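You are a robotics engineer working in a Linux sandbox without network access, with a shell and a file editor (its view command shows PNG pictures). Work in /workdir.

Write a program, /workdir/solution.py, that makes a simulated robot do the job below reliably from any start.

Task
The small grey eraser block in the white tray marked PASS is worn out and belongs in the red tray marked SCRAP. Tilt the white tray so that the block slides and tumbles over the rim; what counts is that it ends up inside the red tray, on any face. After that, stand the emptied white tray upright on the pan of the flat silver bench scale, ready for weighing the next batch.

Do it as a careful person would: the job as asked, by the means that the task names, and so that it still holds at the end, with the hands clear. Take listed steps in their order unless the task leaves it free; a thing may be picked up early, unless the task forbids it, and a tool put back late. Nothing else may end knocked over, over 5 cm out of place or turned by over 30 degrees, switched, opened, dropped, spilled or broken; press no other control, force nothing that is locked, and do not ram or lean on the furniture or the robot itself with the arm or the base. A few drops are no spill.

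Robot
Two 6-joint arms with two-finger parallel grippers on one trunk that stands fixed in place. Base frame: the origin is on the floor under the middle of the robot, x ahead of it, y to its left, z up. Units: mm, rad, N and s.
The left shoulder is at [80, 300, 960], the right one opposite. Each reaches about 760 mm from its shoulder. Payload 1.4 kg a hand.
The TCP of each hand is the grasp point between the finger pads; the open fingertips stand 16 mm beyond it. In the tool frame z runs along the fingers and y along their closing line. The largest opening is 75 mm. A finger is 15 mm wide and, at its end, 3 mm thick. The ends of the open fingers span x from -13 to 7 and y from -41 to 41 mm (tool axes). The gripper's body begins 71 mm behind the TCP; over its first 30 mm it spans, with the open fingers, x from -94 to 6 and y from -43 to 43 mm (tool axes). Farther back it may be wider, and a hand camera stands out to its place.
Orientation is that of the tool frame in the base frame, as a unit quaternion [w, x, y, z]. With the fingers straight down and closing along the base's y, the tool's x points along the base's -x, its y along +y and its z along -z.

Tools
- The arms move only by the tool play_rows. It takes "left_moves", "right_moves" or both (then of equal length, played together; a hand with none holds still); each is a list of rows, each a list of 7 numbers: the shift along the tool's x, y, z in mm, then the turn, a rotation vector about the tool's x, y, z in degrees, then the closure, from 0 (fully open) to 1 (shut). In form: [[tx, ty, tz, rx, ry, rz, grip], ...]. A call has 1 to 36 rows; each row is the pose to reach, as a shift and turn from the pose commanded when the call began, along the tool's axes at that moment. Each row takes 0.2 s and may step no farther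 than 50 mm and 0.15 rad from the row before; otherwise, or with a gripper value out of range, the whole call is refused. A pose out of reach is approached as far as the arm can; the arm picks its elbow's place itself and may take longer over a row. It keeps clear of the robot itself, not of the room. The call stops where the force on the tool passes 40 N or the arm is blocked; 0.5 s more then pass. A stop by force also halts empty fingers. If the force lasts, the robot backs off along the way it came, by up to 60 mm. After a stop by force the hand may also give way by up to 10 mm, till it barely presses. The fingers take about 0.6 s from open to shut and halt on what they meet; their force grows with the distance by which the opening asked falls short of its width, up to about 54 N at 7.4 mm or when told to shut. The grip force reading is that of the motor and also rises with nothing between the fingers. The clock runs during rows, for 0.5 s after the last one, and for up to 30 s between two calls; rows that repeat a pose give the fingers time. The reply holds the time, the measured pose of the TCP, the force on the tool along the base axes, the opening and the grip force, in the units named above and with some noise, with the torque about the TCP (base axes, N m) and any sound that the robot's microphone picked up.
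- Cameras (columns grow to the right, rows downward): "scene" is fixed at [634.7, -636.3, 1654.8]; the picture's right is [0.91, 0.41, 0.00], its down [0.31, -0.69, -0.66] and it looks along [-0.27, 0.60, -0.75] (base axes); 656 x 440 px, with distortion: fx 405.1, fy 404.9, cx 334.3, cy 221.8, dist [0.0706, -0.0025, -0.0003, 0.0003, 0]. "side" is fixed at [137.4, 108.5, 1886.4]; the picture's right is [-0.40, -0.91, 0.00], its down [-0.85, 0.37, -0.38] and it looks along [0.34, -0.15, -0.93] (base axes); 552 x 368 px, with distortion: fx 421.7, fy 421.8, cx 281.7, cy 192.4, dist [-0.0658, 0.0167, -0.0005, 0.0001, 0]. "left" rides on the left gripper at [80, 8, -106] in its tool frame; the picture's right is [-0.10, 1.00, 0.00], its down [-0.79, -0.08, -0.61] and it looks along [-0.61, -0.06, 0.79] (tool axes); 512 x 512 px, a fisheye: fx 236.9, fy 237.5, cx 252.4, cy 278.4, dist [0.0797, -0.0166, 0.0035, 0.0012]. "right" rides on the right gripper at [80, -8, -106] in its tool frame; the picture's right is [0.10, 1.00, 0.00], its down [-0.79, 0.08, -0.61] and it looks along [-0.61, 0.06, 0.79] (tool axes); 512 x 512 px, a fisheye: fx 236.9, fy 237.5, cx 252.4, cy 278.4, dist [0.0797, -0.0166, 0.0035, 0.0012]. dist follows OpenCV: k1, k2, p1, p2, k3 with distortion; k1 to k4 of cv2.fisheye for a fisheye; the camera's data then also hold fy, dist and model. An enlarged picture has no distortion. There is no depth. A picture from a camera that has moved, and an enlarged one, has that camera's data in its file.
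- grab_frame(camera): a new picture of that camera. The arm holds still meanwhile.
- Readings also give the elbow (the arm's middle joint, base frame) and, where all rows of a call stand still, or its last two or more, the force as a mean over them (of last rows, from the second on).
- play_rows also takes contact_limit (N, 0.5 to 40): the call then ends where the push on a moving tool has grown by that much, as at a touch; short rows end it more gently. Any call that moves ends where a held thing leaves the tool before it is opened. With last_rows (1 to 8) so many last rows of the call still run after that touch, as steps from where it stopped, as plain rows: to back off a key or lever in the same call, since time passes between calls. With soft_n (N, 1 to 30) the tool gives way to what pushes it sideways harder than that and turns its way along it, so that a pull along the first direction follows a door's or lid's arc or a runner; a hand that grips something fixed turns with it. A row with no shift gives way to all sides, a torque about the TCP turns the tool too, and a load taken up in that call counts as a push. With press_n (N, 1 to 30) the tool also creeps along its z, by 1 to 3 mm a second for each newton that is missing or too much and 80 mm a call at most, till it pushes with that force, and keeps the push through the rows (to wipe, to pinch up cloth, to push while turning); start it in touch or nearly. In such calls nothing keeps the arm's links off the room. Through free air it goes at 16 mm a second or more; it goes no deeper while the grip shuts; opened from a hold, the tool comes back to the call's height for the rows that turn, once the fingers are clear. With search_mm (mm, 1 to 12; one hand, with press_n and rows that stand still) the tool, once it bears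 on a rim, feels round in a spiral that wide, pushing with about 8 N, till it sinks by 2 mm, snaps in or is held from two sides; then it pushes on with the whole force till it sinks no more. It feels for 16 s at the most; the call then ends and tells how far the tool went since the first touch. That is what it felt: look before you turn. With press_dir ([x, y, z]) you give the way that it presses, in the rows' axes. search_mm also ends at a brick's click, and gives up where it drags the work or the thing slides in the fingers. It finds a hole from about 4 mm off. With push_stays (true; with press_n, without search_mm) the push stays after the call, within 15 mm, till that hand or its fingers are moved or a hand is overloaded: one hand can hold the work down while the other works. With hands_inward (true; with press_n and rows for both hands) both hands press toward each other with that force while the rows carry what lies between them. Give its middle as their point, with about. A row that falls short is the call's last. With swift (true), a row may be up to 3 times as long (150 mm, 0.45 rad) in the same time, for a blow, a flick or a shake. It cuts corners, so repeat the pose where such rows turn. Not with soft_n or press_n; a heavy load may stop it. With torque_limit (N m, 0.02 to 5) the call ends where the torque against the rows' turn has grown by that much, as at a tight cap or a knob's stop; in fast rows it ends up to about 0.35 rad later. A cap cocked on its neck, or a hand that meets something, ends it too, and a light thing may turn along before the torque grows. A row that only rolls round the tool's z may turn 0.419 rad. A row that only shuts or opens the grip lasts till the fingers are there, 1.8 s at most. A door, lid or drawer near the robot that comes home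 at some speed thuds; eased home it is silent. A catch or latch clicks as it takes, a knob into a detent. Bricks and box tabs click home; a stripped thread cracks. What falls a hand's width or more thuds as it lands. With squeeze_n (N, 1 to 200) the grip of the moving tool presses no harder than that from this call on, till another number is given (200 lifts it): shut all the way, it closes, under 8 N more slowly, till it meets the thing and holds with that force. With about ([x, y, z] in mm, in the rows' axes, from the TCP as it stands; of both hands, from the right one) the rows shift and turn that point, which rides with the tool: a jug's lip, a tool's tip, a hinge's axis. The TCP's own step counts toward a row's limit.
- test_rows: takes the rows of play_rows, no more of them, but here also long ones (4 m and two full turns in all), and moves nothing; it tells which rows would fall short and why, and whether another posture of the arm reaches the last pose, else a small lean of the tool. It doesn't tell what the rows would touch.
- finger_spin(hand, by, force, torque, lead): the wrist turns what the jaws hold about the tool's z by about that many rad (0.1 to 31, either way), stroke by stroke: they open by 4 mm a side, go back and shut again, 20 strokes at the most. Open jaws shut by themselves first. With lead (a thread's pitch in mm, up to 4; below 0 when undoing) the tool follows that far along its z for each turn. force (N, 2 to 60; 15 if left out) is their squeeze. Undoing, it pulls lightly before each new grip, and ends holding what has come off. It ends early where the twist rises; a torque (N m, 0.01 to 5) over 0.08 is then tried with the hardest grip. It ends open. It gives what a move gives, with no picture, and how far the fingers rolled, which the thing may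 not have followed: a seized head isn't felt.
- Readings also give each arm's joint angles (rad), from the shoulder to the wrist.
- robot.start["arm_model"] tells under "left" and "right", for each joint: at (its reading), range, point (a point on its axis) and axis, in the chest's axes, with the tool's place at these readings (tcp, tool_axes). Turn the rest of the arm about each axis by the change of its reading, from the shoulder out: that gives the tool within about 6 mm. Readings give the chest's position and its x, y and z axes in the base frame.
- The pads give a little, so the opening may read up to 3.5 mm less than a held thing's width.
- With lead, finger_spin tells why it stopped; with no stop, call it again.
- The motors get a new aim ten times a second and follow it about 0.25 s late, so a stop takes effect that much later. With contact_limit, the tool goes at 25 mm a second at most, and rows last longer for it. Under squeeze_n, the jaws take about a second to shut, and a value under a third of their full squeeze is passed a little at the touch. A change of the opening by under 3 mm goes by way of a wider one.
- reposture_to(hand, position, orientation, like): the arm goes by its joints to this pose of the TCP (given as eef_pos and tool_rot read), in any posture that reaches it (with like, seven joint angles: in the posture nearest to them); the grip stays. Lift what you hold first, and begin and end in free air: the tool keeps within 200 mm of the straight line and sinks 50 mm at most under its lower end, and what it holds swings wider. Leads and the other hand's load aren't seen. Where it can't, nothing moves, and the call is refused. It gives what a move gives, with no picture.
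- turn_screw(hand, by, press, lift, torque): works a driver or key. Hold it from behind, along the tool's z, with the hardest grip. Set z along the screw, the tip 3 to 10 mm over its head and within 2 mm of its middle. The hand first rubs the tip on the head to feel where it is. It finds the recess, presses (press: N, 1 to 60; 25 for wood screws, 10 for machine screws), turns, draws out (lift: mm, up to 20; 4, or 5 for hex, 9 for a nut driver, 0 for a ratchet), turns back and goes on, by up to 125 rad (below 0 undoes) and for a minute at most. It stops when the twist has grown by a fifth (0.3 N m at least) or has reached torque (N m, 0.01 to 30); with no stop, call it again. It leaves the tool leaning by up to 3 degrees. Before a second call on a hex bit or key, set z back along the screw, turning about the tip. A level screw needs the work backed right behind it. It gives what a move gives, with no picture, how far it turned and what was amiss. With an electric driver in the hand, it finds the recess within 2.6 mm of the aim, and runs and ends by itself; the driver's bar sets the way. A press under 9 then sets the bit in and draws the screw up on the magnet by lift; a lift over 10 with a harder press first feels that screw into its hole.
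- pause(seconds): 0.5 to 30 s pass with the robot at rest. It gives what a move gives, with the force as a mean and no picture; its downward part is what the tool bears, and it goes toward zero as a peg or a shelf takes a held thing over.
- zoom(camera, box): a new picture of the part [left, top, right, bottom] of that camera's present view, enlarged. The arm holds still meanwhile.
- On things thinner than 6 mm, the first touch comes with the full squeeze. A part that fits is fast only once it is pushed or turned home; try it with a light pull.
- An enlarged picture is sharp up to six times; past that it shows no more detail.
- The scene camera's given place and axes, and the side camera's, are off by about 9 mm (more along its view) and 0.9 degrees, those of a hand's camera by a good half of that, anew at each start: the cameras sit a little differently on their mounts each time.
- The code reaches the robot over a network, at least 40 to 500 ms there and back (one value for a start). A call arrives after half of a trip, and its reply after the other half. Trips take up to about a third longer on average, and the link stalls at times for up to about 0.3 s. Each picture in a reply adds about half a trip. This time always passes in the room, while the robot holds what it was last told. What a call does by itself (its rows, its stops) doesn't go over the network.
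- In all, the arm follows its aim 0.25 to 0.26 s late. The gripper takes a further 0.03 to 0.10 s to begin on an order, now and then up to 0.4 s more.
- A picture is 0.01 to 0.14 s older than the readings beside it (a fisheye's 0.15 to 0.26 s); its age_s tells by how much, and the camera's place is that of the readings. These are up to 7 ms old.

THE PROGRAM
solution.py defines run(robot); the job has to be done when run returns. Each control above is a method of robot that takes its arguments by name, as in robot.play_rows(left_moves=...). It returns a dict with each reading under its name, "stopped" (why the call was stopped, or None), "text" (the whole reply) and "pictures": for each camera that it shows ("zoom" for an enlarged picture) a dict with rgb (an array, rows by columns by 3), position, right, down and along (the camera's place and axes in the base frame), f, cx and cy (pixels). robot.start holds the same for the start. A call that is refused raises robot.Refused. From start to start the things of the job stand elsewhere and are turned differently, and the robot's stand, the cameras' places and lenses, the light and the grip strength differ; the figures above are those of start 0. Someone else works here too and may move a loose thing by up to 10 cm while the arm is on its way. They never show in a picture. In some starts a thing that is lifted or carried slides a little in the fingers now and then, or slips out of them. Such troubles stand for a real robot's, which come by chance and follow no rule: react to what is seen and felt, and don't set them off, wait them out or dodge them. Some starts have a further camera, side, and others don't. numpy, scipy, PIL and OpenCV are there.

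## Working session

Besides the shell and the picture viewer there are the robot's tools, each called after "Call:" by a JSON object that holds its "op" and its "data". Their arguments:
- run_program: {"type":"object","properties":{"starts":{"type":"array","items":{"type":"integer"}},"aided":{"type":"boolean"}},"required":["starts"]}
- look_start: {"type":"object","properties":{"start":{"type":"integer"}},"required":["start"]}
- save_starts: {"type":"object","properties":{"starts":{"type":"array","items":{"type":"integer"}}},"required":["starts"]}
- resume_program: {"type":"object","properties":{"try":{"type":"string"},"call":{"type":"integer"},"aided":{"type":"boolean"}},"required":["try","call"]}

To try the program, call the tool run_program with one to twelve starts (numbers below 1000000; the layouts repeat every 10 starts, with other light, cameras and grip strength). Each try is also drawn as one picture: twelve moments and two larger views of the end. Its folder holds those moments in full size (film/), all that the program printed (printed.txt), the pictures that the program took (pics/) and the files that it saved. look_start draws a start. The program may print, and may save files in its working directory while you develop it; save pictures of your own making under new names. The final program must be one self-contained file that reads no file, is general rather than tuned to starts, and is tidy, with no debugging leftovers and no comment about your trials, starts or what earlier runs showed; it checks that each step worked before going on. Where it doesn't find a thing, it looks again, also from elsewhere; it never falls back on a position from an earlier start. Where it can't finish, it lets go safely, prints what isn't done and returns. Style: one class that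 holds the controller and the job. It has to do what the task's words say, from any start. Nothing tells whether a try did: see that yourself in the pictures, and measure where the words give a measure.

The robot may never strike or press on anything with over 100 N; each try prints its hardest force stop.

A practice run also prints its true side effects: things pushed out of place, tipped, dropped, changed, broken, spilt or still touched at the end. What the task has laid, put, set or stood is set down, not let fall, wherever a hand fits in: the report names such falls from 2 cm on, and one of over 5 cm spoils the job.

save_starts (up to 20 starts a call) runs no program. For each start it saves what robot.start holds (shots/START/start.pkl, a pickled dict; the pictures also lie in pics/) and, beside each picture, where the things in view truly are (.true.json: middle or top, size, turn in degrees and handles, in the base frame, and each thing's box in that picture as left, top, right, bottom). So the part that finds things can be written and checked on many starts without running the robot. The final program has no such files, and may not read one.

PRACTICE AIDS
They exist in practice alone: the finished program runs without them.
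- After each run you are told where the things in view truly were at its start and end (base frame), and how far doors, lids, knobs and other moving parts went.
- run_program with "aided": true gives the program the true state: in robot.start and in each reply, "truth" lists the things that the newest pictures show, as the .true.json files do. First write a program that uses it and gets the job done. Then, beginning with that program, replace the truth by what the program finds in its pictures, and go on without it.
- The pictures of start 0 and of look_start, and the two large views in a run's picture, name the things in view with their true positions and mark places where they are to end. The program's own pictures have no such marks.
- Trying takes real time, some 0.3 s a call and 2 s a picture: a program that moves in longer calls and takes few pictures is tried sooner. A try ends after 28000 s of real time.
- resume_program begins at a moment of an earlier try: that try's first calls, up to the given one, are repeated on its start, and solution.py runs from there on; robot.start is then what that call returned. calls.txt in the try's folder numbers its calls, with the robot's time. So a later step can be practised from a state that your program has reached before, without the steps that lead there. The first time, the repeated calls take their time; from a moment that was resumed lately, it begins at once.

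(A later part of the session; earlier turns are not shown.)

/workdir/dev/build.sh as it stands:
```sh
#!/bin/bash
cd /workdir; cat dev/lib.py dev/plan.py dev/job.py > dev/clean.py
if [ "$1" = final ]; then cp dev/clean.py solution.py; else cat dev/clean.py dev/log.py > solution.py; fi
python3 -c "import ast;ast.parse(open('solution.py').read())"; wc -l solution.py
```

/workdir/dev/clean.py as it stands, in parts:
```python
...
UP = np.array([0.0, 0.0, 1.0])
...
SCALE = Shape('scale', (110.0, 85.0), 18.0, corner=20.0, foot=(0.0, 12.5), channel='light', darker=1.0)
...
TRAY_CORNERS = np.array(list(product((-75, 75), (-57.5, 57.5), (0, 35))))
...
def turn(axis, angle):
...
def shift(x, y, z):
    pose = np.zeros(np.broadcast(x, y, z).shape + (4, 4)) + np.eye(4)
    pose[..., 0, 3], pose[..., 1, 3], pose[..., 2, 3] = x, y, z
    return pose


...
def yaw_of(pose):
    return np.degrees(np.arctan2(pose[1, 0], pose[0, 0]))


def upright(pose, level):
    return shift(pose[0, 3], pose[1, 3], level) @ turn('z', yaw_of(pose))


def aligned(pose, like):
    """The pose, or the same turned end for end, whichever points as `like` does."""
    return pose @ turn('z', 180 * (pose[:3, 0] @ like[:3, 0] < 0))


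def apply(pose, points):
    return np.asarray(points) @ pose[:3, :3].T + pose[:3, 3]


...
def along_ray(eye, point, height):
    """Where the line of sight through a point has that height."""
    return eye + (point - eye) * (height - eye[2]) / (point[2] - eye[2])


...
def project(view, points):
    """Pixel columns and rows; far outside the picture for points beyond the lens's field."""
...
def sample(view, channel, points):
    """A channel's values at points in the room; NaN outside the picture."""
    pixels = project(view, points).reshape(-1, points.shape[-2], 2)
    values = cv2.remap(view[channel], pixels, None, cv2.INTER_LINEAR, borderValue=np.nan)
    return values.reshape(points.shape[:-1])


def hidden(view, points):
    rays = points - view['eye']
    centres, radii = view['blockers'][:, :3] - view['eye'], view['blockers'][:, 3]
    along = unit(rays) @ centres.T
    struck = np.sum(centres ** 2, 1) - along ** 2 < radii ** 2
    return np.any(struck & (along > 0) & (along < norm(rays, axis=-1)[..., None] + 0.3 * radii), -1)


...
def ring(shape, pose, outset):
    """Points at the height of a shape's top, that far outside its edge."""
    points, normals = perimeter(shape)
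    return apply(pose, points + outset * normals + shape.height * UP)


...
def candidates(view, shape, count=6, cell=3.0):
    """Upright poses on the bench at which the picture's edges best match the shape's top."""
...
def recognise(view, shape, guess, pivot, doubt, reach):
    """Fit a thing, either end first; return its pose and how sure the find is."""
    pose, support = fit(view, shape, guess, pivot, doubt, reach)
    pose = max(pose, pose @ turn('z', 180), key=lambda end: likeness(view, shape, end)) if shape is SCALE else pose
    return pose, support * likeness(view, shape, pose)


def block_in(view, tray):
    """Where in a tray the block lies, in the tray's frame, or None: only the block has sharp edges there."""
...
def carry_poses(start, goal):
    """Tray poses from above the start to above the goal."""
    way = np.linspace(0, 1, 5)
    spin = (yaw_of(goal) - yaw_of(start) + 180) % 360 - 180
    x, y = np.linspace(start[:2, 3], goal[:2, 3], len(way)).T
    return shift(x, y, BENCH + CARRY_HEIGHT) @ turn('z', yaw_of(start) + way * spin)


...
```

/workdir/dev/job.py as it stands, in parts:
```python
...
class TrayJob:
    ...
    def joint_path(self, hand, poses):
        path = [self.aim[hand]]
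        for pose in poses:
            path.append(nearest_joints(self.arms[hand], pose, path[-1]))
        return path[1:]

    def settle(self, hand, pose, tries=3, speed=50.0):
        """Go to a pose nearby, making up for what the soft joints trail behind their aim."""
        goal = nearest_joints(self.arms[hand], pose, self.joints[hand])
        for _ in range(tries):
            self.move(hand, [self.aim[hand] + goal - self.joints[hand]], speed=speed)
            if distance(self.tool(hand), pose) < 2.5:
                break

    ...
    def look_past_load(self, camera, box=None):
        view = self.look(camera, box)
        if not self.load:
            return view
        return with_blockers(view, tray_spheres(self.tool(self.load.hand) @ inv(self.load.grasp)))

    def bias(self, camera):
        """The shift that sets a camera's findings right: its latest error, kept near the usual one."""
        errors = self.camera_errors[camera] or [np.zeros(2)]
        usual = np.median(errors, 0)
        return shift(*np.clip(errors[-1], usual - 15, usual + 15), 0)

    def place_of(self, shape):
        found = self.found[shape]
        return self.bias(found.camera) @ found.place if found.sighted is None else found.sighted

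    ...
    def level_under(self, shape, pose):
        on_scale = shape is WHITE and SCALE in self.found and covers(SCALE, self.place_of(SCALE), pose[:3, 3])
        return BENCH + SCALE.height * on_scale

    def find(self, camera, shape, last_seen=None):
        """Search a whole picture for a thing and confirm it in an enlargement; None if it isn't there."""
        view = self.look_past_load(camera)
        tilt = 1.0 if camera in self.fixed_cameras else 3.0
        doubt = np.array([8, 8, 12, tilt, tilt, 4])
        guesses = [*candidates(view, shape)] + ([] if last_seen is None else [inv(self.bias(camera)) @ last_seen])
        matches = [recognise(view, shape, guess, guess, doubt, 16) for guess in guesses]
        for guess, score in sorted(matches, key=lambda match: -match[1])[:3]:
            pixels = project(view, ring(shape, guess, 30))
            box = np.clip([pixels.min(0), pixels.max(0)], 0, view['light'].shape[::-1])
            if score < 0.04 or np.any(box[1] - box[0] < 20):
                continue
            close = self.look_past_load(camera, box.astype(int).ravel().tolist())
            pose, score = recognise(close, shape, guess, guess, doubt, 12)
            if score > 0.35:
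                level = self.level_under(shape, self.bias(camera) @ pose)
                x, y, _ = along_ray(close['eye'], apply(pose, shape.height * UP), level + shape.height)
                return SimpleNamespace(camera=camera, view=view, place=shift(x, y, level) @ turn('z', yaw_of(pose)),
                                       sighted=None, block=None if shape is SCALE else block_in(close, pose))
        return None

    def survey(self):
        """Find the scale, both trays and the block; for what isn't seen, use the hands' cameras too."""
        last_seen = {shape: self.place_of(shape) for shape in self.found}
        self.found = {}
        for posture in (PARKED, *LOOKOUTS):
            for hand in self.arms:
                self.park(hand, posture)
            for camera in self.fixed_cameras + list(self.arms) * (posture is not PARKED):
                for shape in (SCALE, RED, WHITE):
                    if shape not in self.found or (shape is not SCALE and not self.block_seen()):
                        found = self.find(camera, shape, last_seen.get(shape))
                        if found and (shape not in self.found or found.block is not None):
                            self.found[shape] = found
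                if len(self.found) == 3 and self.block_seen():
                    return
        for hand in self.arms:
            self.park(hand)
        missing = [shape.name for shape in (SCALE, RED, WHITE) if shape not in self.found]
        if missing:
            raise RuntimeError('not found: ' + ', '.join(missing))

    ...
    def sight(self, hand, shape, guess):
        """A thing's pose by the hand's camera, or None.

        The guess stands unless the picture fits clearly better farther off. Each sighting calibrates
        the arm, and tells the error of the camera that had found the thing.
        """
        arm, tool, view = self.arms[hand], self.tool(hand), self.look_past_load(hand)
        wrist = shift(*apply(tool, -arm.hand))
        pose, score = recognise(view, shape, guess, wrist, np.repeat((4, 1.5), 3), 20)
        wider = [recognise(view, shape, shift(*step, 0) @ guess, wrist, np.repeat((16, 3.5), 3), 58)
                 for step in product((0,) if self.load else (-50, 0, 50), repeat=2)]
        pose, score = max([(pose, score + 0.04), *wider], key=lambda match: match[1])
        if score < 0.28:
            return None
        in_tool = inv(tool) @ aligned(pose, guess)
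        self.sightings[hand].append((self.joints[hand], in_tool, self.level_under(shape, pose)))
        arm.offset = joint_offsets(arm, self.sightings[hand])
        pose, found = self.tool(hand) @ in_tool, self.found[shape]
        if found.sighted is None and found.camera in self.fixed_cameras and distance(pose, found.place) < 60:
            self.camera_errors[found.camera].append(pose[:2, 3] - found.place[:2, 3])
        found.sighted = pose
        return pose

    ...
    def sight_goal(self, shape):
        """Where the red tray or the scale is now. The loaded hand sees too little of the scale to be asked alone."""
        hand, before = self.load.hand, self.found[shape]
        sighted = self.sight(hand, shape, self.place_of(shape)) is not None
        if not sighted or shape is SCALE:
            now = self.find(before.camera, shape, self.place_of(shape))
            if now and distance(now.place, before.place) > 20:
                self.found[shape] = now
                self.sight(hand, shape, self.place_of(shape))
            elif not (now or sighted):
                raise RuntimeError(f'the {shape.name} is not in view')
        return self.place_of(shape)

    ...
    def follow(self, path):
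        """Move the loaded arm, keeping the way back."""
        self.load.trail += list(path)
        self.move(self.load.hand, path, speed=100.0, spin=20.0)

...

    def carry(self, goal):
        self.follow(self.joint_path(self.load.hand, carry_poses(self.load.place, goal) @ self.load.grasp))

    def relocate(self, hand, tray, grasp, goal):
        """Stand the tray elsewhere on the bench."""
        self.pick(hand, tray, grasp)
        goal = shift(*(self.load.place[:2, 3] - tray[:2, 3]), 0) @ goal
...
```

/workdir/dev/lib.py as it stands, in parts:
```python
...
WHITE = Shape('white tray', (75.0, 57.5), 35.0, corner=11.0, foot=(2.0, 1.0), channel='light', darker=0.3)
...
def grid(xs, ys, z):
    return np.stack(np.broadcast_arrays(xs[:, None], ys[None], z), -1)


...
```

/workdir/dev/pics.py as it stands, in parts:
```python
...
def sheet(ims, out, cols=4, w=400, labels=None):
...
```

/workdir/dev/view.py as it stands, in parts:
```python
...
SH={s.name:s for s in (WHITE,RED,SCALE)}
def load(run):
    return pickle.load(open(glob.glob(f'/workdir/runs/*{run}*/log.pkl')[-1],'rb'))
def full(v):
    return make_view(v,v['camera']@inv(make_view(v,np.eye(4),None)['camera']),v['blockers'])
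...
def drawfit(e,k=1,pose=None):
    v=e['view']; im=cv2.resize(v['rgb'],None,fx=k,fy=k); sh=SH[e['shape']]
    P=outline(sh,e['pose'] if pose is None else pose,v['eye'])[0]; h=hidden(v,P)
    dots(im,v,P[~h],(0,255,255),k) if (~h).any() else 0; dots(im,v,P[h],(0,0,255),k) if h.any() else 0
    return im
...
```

View /tmp/a.png

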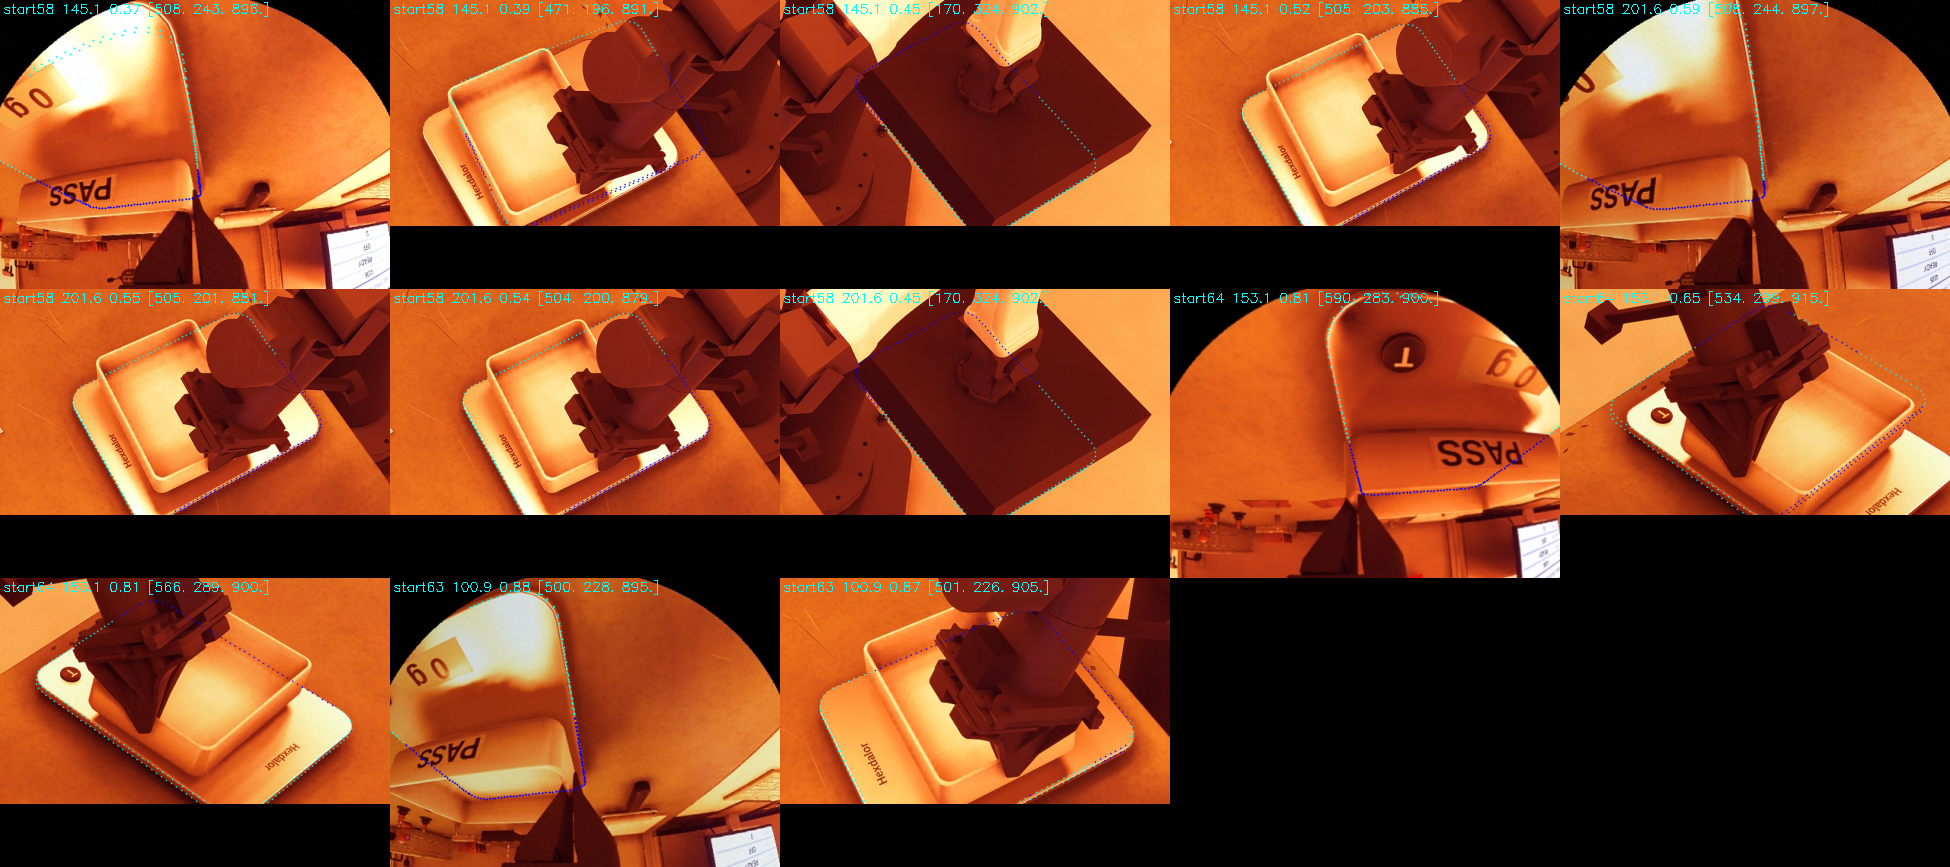

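```bash
cd /workdir && python3 - <<'EOF'
p='dev/job.py'; s=open(p).read()
a=s.index("    def find(self, camera"); b=s.index("    def survey(self):")
s=s[:a]+'''    def find(self, camera, shape, last_seen=None, least_score=0.35):
        """Search a whole picture for a thing and confirm it in an enlargement; None if it isn't there."""
        view = self.look_past_load(camera)
        tilt = 1.0 if camera in self.fixed_cameras else 3.0
        doubt = np.array([8, 8, 12, tilt, tilt, 4])
        matches = [recognise(view, shape, guess, guess, doubt, 16) for guess in candidates(view, shape)]
        guesses = [] if last_seen is None else [inv(self.bias(camera)) @ last_seen]
        guesses += [pose for pose, score in sorted(matches, key=lambda match: -match[1])[:3] if score > 0.04]
        found = None
        for guess in guesses:
            pixels = project(view, ring(shape, guess, 35))
            box = np.clip([pixels.min(0), pixels.max(0)], 0, view['light'].shape[::-1])
            if least_score > 0.6 or np.any(box[1] - box[0] < 20):
                continue
            close = self.look_past_load(camera, box.astype(int).ravel().tolist())
            pose, score = recognise(close, shape, guess, guess, doubt, 22)
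            if score > least_score:
                least_score, level = score, self.level_under(shape, self.bias(camera) @ pose)
                x, y, _ = along_ray(close['eye'], apply(pose, shape.height * UP), level + shape.height)
                found = SimpleNamespace(camera=camera, view=view, place=shift(x, y, level) @ turn('z', yaw_of(pose)),
                                        sighted=None, block=None if shape is SCALE else block_in(close, pose))
        return found

'''+s[b:]
s=s.replace('''        if score < 0.28:
            return None
        in_tool''','''        if score < (0.17 if shape is SCALE else 0.28):
            return None
        in_tool''')
s=s.replace("now = self.find(before.camera, shape, self.place_of(shape))","now = self.find(before.camera, shape, self.place_of(shape), least_score=0.5)")
s=s.replace('''    def carry(self, goal):
        self.follow(self.joint_path(self.load.hand, carry_poses(self.load.place, goal) @ self.load.grasp))
''','''    def carry(self, goal):
        """Carry the tray level to above the goal, making up for the arm's sag."""
        hand, poses = self.load.hand, carry_poses(self.load.place, goal) @ self.load.grasp
        self.settle(hand, poses[0], tries=2)
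        self.follow(self.joint_path(hand, poses) + self.aim[hand] - self.joints[hand])
''')
s=s.replace("self.joint_path(hand, poses) + self.aim[hand] - self.joints[hand])","np.array(self.joint_path(hand, poses)) + self.aim[hand] - self.joints[hand])")
open(p,'w').write(s)
EOF
dev/build.sh; cat > /tmp/v11.py <<'EOF'
exec(open('/workdir/dev/view.py').read().split("if __name__")[0])
def dist(a,b): return norm(apply(a,TRAY_CORNERS)-apply(b,TRAY_CORNERS),axis=1).max()
for d in sorted(glob.glob('/workdir/runs/01[34]*'))[int(sys.argv[1])::2]:
    run=d.split('/')[-1]
    try: L=load(run)['log']
    except Exception: continue
    E=[e for e in L if e['kind']=='fit' and e['where'].startswith('find<survey')]
    T=E[-1]['t']; out=[]
    for e in [e for e in E if e['t']==T or e['support']<.4]:
        v=full(e['view']); sh=SH[e['shape']]; rng=np.random.default_rng(0); r=[]
        for off in (0,10,10,16,16,22):
            a=rng.uniform(0,6.3); g=shift(off*np.cos(a),off*np.sin(a),0)@upright(e['pose'],e['pose'][2,3])@turn('z',rng.normal()*2)
            p,s=recognise(v,sh,g,g,np.array([8,8,12,1,1,4]),22); r.append(f"{s:.2f}"[1:]+(f"({dist(aligned(p,e['pose']),e['pose']):.0f})" if e['support']>.4 and dist(aligned(p,e['pose']),e['pose'])>6 else ''))
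        if e['shape']=='white tray' or '(' in ''.join(r): print(run[4:],e['shape'][0],f"{e['support']*e['like']:.2f}",' '.join(r),flush=True)
EOF
export OMP_NUM_THREADS=1; (timeout 560 python3 /tmp/v11.py 0 > /tmp/o1.txt &  timeout 560 python3 /tmp/v11.py 1 > /tmp/o2.txt; wait); cat /tmp/o1.txt /tmp/o2.txt
```

```text
1058 solution.py
start44 w 0.56 .57 .56(7) .59(22) .60(24) .60(23) .60(25)
start55 w 0.21 .22 .01 .01 .22 .22 .01
start55 w 0.05 .03 .05 .03 .02 .04 .02
start55 w 0.79 .79 .79 .79 .79 .79 .79
start57 w 0.23 .24 .24 .23 .02 .01 .02
start57 w 0.03 .02 .03 .20 .20 .20 .02
start57 w 0.85 .84 .84 .85 .85 .84 .85
start59 w 0.60 .61(7) .61(7) .63(29) .63(27) .62(24) .65(33)
start62 w 0.19 .19 .20 .19 .35 .31 .37
start62 w 0.19 .19 .19 .17 .19 .19 .19
start62 w 0.59 .60 .60 .60 .61(7) .61(7) .61(8)
start64 w 0.66 .66 .66 .66 .66 .66 .66
start47 w 0.23 .01 .01 .01 .23 .23 .01
start47 w 0.21 .21 .05 .21 .22 .21 .06
start47 w 0.23 .23 .01 .01 .23 .23 .01
start47 w 0.63 .64 .63 .63 .63 .64 .64(7)
start56 w 0.63 .63 .63 .63 .63 .63 .63
start58 r 0.86 .86 .86 .85 .85 .85 .84(7)
start58 w 0.69 .69 .69 .69 .69 .69 .69
start60 w 0.19 .00 .00 .02 .19 .01 .01
start60 w 0.27 .30 .18 .33 .11 .30 .18
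start60 w 0.63 .63 .63 .64 .64(6) .64 .64(6)
start63 r 0.74 .77(8) .77(9) .77 .76 .77 .76
start63 w 0.77 .77 .77 .77 .77 .77 .77
start65 r 0.71 .71 .71 .71 .71 .71 .70(12)
start65 w 0.21 .22 .21 .22 .22 .21 .23
start65 w 0.20 .20 .20 .21 .21 .20 .21
start65 w 0.20 .20 .20 .21 .21 .21 .22
start65 w 0.80 .81 .81 .81 .81 .81 .81
```

```bash
cd /workdir && grep -v "pic " runs/014_start63/trace.txt | grep -v "fit .* find" | cut -c1-220 | awk '$1>18 && $1<56'; python3 dev/view.py 014_start63 'pour' 15 60
```

```text
20.3 play_rows move<move_tool<pick<pour<take_step right n=21 at [454.9, -59.2, 998.8] F [-9.1, -3.0, -4.2] gap 38.1 0.0 
20.3 fit white tray sight<sight<pick<pour<take_step sup 0.51 like 1.00 at [480.5   6.2 899.8] moved [ 2.8 36.9 19.9] [ 2.8 -7.8  3.4] narrow 0.18
20.3 block pick<pour<take_step [ 31.7 -15.6]
24.1 play_rows move<settle<pick<pour<take_step right n=5 at [450.5, -27.7, 968.0] F [9.7, 2.5, 1.4] gap 38.1 0.1 
24.9 play_rows move<settle<pick<pour<take_step right n=1 at [449.0, -27.3, 977.4] F [6.2, 2.2, 1.7] gap 38.1 0.0 
24.9 fit white tray sight<sight<pick<pour<take_step sup 0.52 like 1.00 at [479.    5.5 900.5] moved [0.8 0.1 1.4] [ 0.1 -0.4 -0.1] narrow 0.52
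28.2 play_rows move<settle<pick<pour<take_step right n=4 at [448.4, -25.6, 943.4] F [1.0, 1.6, 2.2] gap 38.1 0.0 
29.0 play_rows move<settle<pick<pour<take_step right n=1 at [449.5, -26.4, 941.8] F [1.4, 0.1, 1.8] gap 38.1 0.1 
30.4 play_rows move<set_fingers<pick<pour<take_step right n=3 at [449.3, -26.9, 941.5] F [-0.3, -0.3, 0.8] gap 2.2 54.2 
31.6 play_rows move<settle<pick<pour<take_step right n=3 at [445.5, -29.2, 962.4] F [-7.9, -2.4, -4.4] gap 2.2 53.9 
31.6 fit white tray check_load<pick<pour<take_step sup 0.51 like 0.27 at [474.5   0.4 920.9] moved [ 0.5 -2.3 -1.4] [0.5 0.8 0.6]
37.8 play_rows move<follow<pour<take_step right n=26 at [464.9, -55.9, 1085.6] F [0.2, 0.2, -1.1] gap 2.2 54.5 
37.8 fit white tray check_load<pour<take_step sup 0.49 like 0.00 at [ 502.3  -28.3 1037.5] moved [4.5 0.9 1.1] [-0.3 -3.4 -0.2]
37.8 fit red tray sight<sight<sight_goal<pour<take_step sup 0.67 like 1.00 at [ 471.5 -240.3  899.6] moved [6.7 3.4 1.1] [-1.3 -3.   2.1] narrow 0.55
42.0 play_rows move<follow<pour<take_step right n=16 at [432.6, -301.0, 1093.1] F [-1.9, 0.0, -1.7] gap 2.2 54.1 
42.0 fit white tray check_load<pour<take_step sup 0.53 like 0.00 at [ 483.5 -312.3 1047.6] moved [ 1.6  0.6 -1. ] [ 0.5 -1.   0.4]
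42.0 fit red tray sight<sight<sight_goal<pour<take_step sup 0.75 like 1.00 at [ 455.2 -250.9  895.1] moved [-20.2 -11.   -6.8] [-0.3  2.1 -2.4] narrow 0.02
45.0 play_rows move<follow<pour<take_step right n=10 at [414.4, -311.2, 1093.1] F [-0.5, 2.0, 0.8] gap 2.2 53.6 
45.0 fit white tray check_load<pour<take_step sup 0.53 like 0.00 at [ 465.4 -323.5 1048.8] moved [ 0.2  0.  -0.2] [ 0.2 -0.4 -0.1]
45.0 fit red tray sight<sight<sight_goal<pour<take_step sup 0.84 like 1.00 at [ 456.7 -248.8  896.5] moved [1.4 1.6 0.3] [ 0.5 -0.3 -0.5] narrow 0.84
46.5 play_rows move<settle<pour<take_step right n=3 at [417.0, -293.0, 1084.7] F [-3.2, -5.0, -2.4] gap 2.2 54.2 
47.4 play_rows move<settle<pour<take_step right n=1 at [417.8, -289.7, 1084.7] F [1.3, 1.5, -1.4] gap 2.2 53.6 
52.2 play_rows move<pour<take_step right n=21 at [404.0, -268.4, 1084.3] F [1.1, 2.2, -1.5] gap 2.2 53.7 
53.9 play_rows move<move_tool<pour<take_step right n=5 at [416.5, -288.3, 1099.4] F [-4.3, -4.0, -3.7] gap 2.2 54.0 
```

View /tmp/a.png

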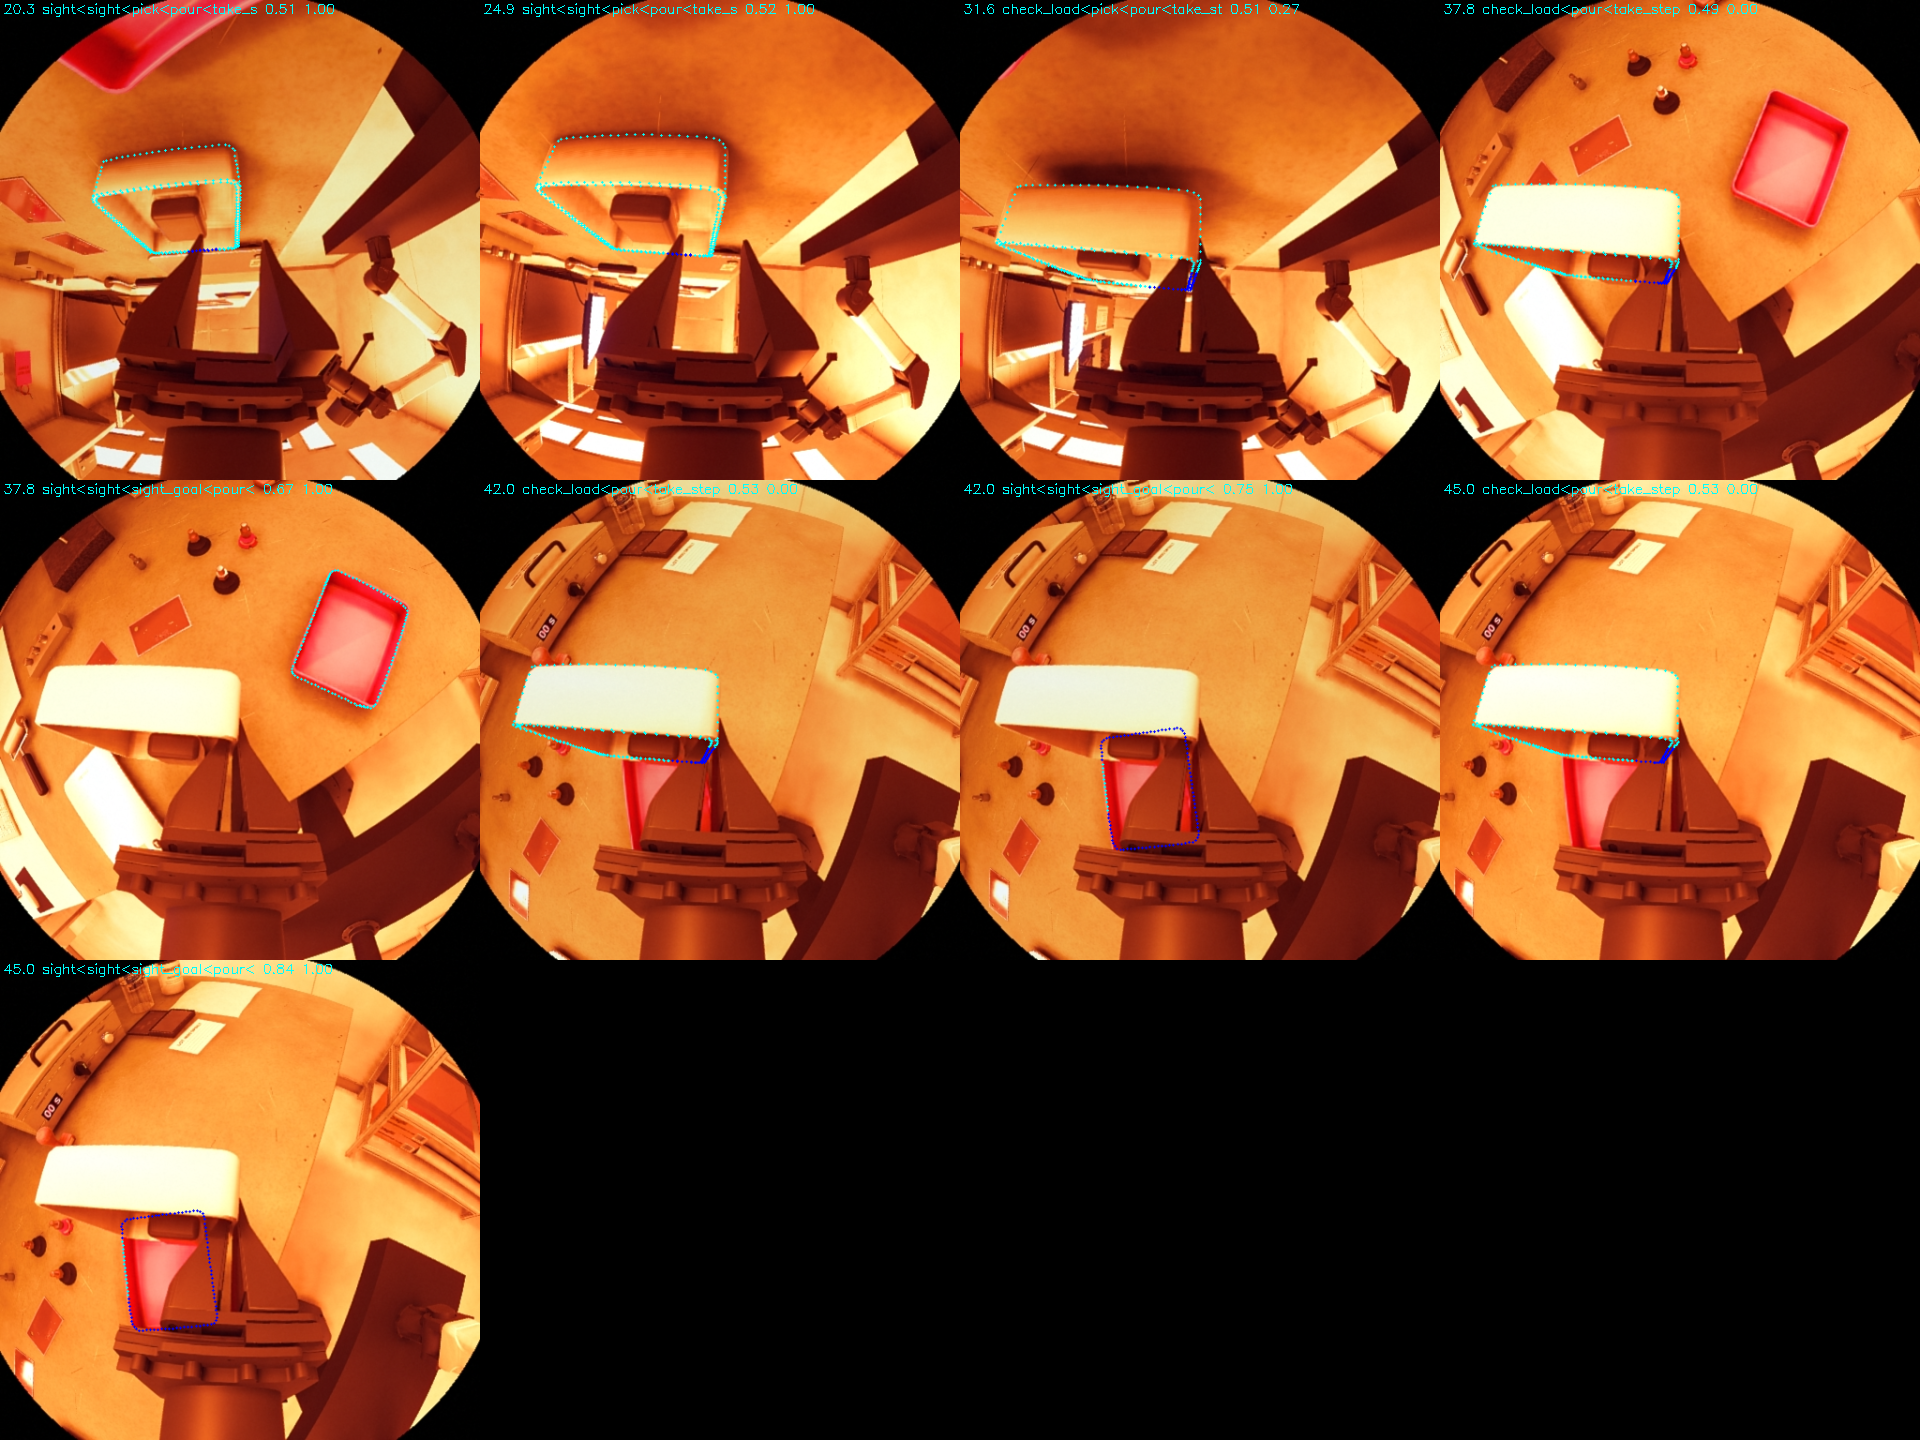

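```bash
cd /workdir && cat > /tmp/s5.py <<'EOF'
exec(open('/workdir/dev/view.py').read().split("if __name__")[0])
ims=[];lab=[]
L=load('014_start63')['log']
for e in [e for e in L if e['kind']=='fit' and e['shape']=='red tray' and 'sight_goal' in e['where']][1:]:
    v=full(e['view'])
    ims.append(drawfit(e,3,e['guess'])[690:1260,300:1000]); ims.append(drawfit(e,3)[690:1260,300:1000])
    ims.append(cv2.resize(np.repeat(np.clip(v['red']*170+50,0,255).astype(np.uint8)[...,None],3,2),None,fx=3,fy=3)[690:1260,300:1000]); lab+=['guess','fit','red']
    print(v['eye'],e['guess'][:3,3],e['pose'][:3,3])
sheet(ims,'/tmp/a.png',cols=3,w=620,labels=lab)
EOF
python3 /tmp/s5.py; tail -1 runs/014_start63/trace.txt
```

```text
[ 410.4 -282.7 1216.3] [ 471.5 -240.3  899.6] [ 451.3 -251.3  892.7]
[ 394.5 -291.3 1218.4] [ 455.2 -250.9  895.1] [ 456.5 -249.3  895.4]
offsets [array([-0. ,  0. , -0.3,  0.4,  2.5,  0.6]), array([ 0. ,  0.7, -0.4,  7.3,  0.8,  1.9])] errors {'scene': [array([-30.2,  21.8]), array([-25.7,  25.1]), array([-1.3, 14.4]), array([-2. ,  4.2])], 'side': [], 'left': [], 'right': []} cpu 29
```

View /tmp/a.png

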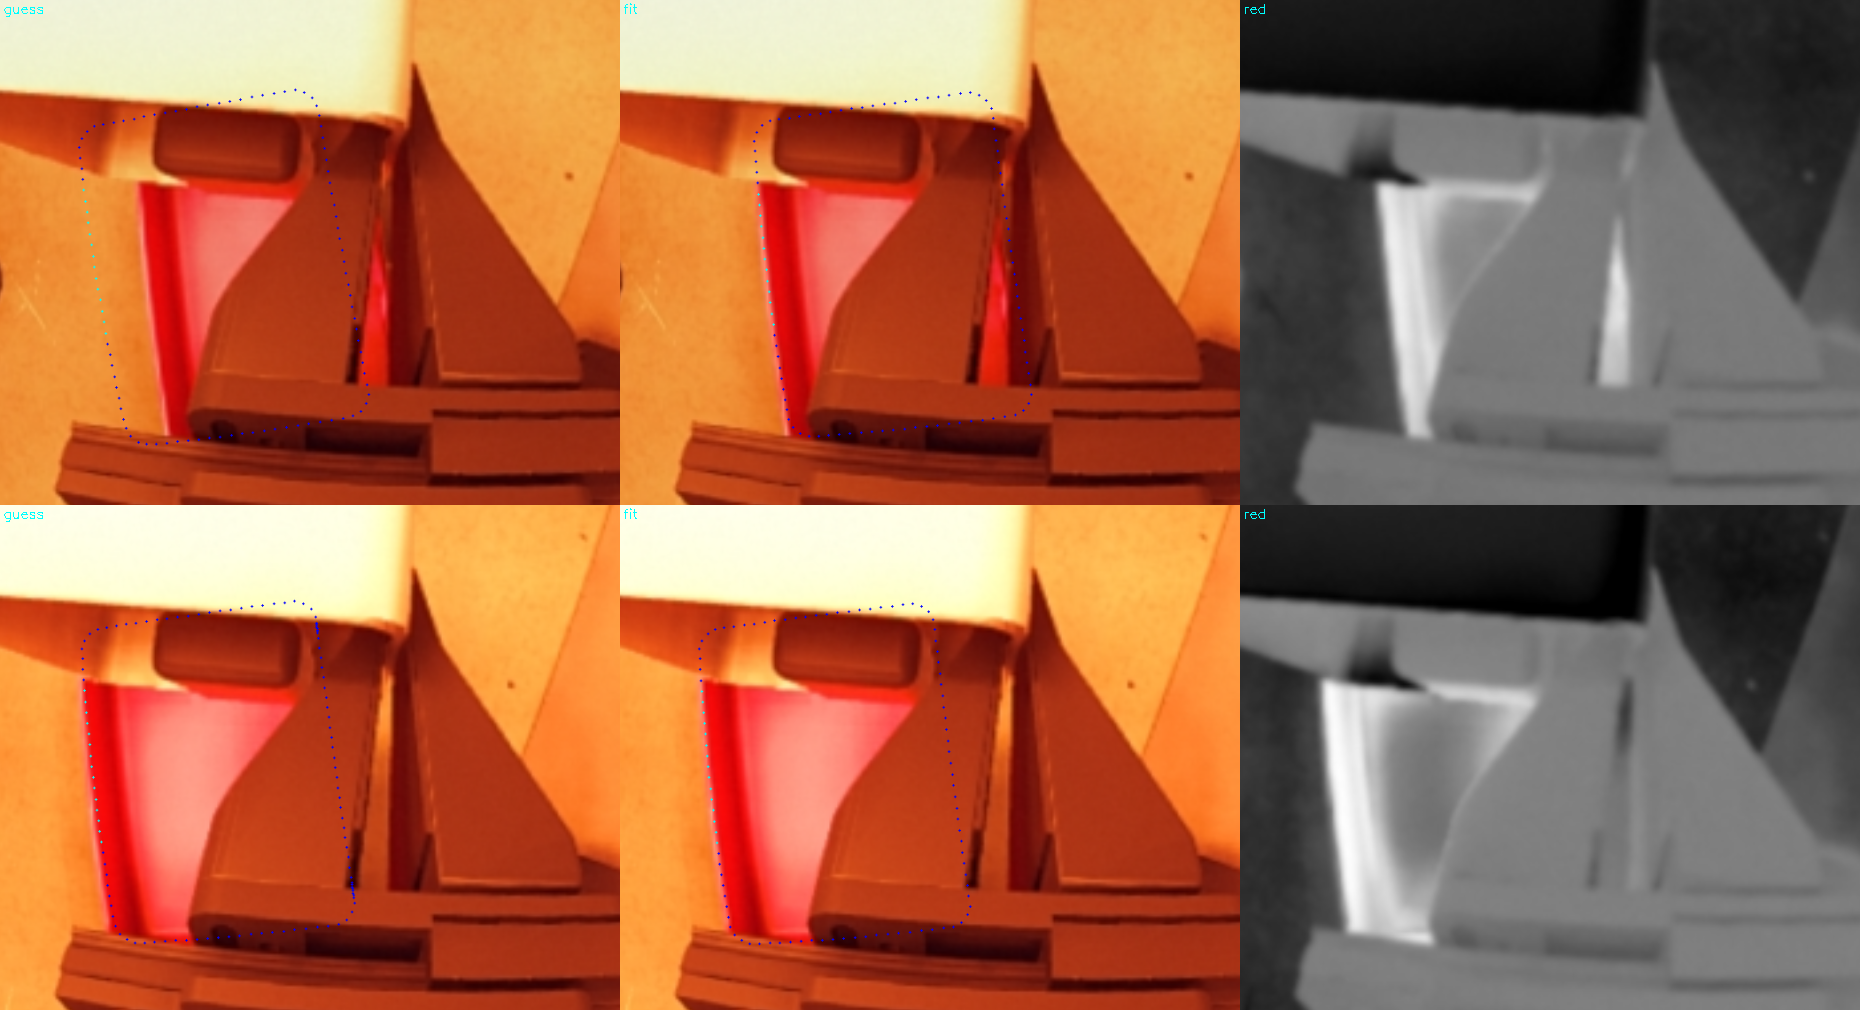

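```bash
cd /workdir && cat > /tmp/s6.py <<'EOF'
exec(open('/workdir/dev/view.py').read().split("if __name__")[0])
ims=[];lab=[];data=[]
for d in sorted(glob.glob('/workdir/runs/01[1234]*')):
    run=d.split('/')[-1]
    try: L=load(run)['log']
    except Exception: continue
    E=[e for e in L if e['kind']=='fit' and e['where'].startswith('check_load<pour')]
    e=E[-1]; v=full(e['view']); data.append((run,E[-2],E[-1]))
    P=np.stack(np.broadcast_arrays(12.,np.arange(-60,60,.5)[None],np.arange(46,8,-.5)[:,None]),-1)
    W=apply(e['pose'],P); im=np.nan_to_num(np.stack([sample(v,c,W) for c in 'rgb'],-1)).astype(np.uint8)
    im[hidden(v,W)&(np.arange(76)[:,None]>72)]=(0,0,255); im[:4,120]=(0,255,255)
    eye=apply(inv(e['pose']),v['eye'])
    ims.append(cv2.resize(im,None,fx=2,fy=2)); lab.append(f"{run} {eye.round()}")
pickle.dump(data,open('/tmp/pours.pkl','wb'))
sheet(ims,'/tmp/a.png',cols=4,w=480,labels=lab)
EOF
python3 /tmp/s6.py; grep -h "block pick<pour" runs/01[1-4]*/trace.txt | sed 's/.*\[/[/' | tr '\n' ' '
```

```text
[ 24.3 -13.6] [ 24.5 -14.9] [ 23.  -14.3] [ 25.3 -15.6] [ 33.  -19.2] [ 22.8 -14.9] [ 26.1 -13.2] [ 19.4 -16.4] [22.9 -4.3] [ 31.5 -14.3] [ 22.9 -14.2] [28.9 -4.4] [ 26.1 -14.8] [ 30.8 -14.2] [ 23.2 -15.4] [ 22.9 -16.6] [ 28.1 -15.5] [ 29.3 -15.2] [20.9 -4.2] [ 24.2 -16.6] [30.6 -4.5] [ 23. -16.] [32.5 -4.3] [ 20.1 -16. ] [ 23.  -13.8] [20.9 -4.1] [ 26.4 -16.1] [ 31.7 -15.6] [ 31.1 -16.4] [ 28.2 -14.5] [ 23.2 -14.9] 
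```

View /tmp/a.png

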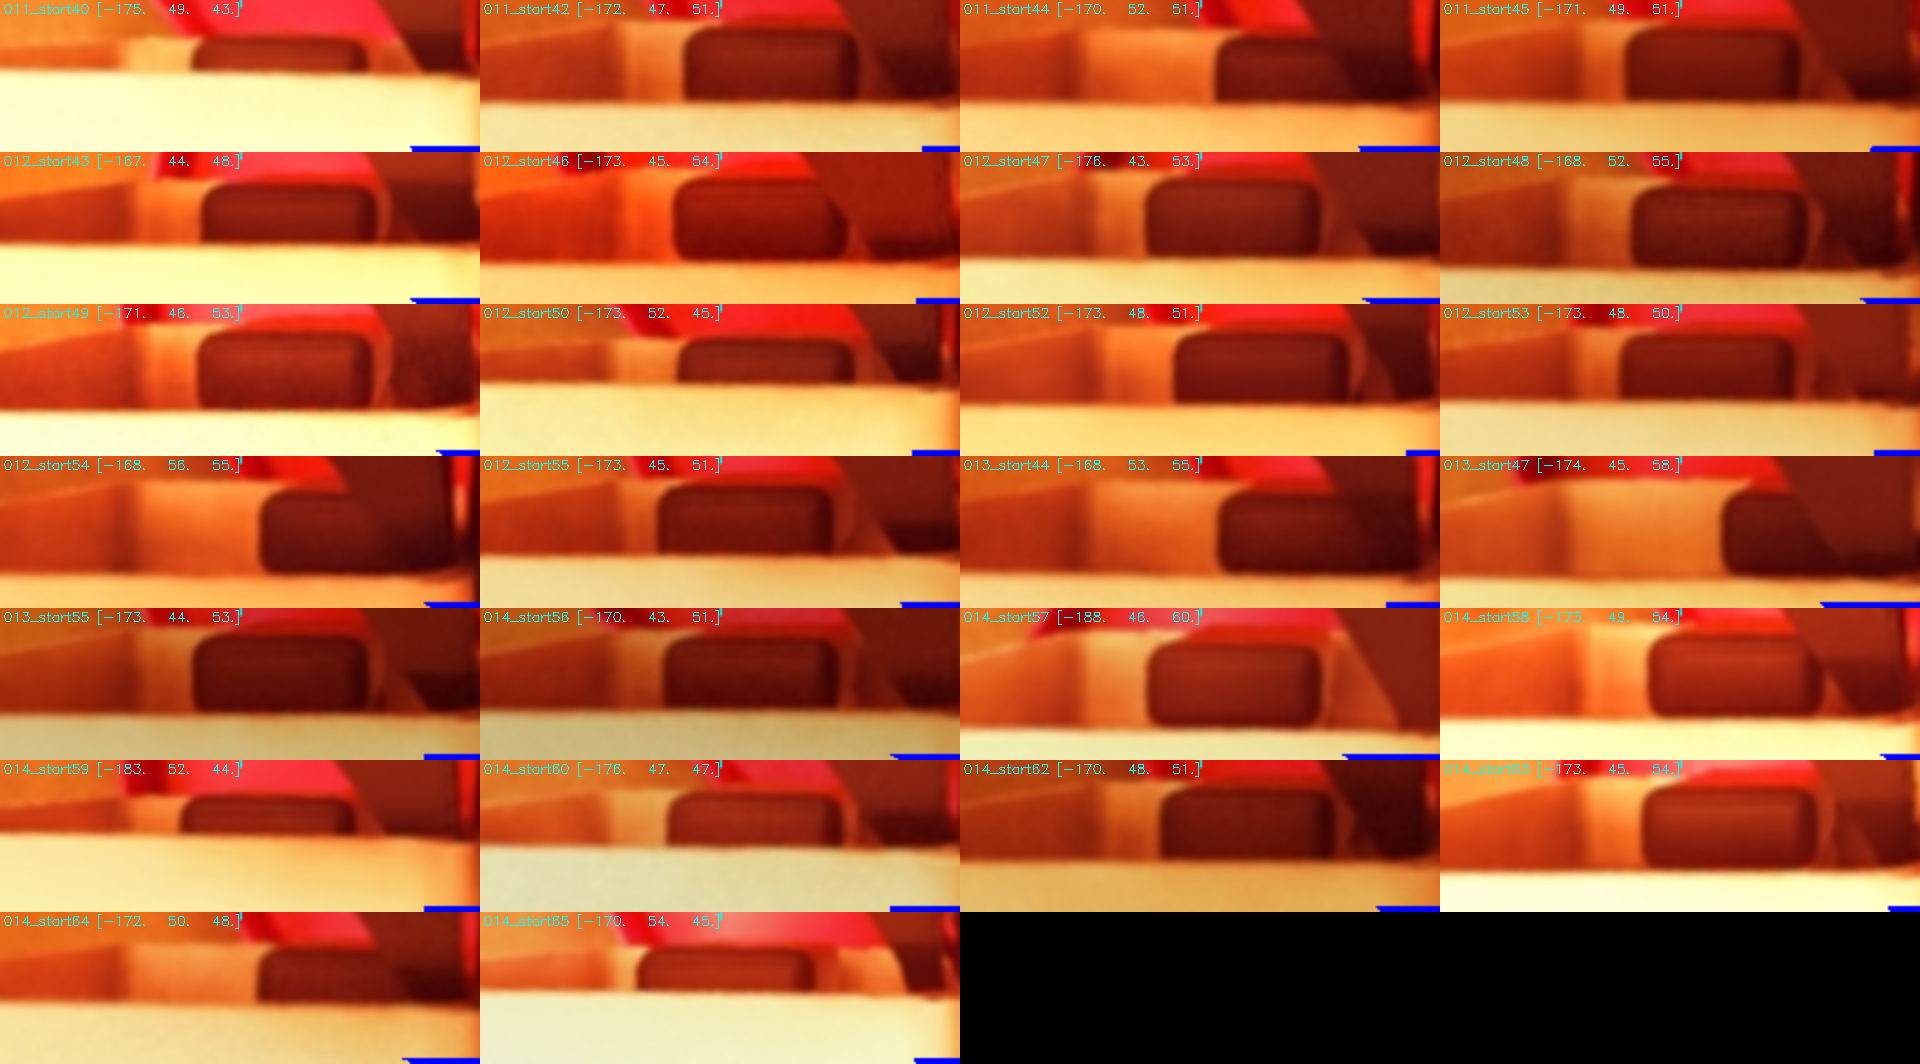

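```bash
cd /workdir && cat >> dev/lib.py <<'EOF'


def block_sideways(view, tray):
    """How far aside the block lies in the held, tilted tray, where it shows as a dark band over the near rim."""
    eye = apply(inv(tray), view['eye'])
    rim = eye[2] + (WHITE.height - eye[2]) * (eye[0] - 12) / (eye[0] + WHITE.half[0])
    ys = np.sign(eye[1]) * np.arange(-62, 55.0)
    light = sample(view, 'light', apply(tray, grid(np.array([12.0]), ys, (max(rim, 20) + 37) / 2)))[0]
    contrasts = np.nan_to_num([light[i:i + 5].mean() - np.percentile(light[i + 9:i + 47], 85) for i in range(68)])
    return ys[contrasts.argmax() + 29] if contrasts.max() > 0.12 else None
EOF
dev/build.sh; cat > /tmp/s7.py <<'EOF'
exec(open('/workdir/dev/view.py').read().split("if __name__")[0])
src=open('/workdir/dev/lib.py').read(); exec(src[src.index('def block_sideways'):].replace("return ys[contrasts.argmax() + 29] if contrasts.max() > 0.12 else None","return int(ys[contrasts.argmax() + 29]), round(float(contrasts.max()),2), round(float(np.max(np.where(np.abs(np.arange(68)-contrasts.argmax())>12,contrasts,-1))),2)"))
for run,a,b in pickle.load(open('/tmp/pours.pkl','rb')):
    print(run,*[block_sideways(full(e['view']),e['pose']) for e in (a,b)])
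EOF
python3 /tmp/s7.py
```

```text
1068 solution.py
011_start40 (12, 0.81, 0.03) (8, 1.0, -0.14)
011_start42 (14, 0.74, 0.04) (14, 0.87, 0.01)
011_start44 (28, 0.95, -0.09) (27, 0.87, 0.01)
011_start45 (8, 0.61, 0.02) (9, 0.72, -0.02)
012_start43 (13, 0.67, 0.03) (12, 0.72, 0.01)
012_start46 (11, 0.66, 0.05) (12, 0.75, -0.04)
012_start47 (10, 0.51, 0.03) (10, 0.72, 0.04)
012_start48 (10, 0.65, 0.05) (11, 0.71, 0.03)
012_start49 (12, 0.58, 0.01) (13, 0.62, -0.02)
012_start50 (13, 0.67, 0.06) (9, 0.8, 0.04)
012_start52 (16, 0.75, 0.03) (16, 0.89, 0.02)
012_start53 (7, 0.5, 0.03) (5, 0.76, -0.01)
012_start54 (31, 0.9, -0.04) (28, 0.92, -0.02)
012_start55 (8, 0.5, 0.03) (7, 0.66, -0.13)
013_start44 (29, 0.98, -0.09) (27, 0.86, -0.05)
013_start47 (29, 0.99, -0.03) (27, 1.01, 0.0)
013_start55 (12, 0.7, 0.03) (11, 0.77, -0.11)
014_start56 (10, 0.6, 0.07) (9, 0.7, -0.04)
014_start57 (11, 0.77, 0.01) (10, 0.85, -0.17)
014_start58 (14, 0.76, 0.04) (15, 0.88, -0.0)
014_start59 (9, 0.67, 0.05) (8, 0.86, 0.04)
014_start60 (10, 0.69, 0.01) (10, 0.87, 0.05)
014_start62 (13, 0.67, 0.06) (13, 0.76, 0.03)
014_start63 (13, 0.7, 0.01) (13, 0.73, 0.01)
014_start64 (28, 1.02, -0.05) (26, 1.01, -0.0)
014_start65 (2, 0.51, 0.06) (3, 0.8, -0.02)
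```

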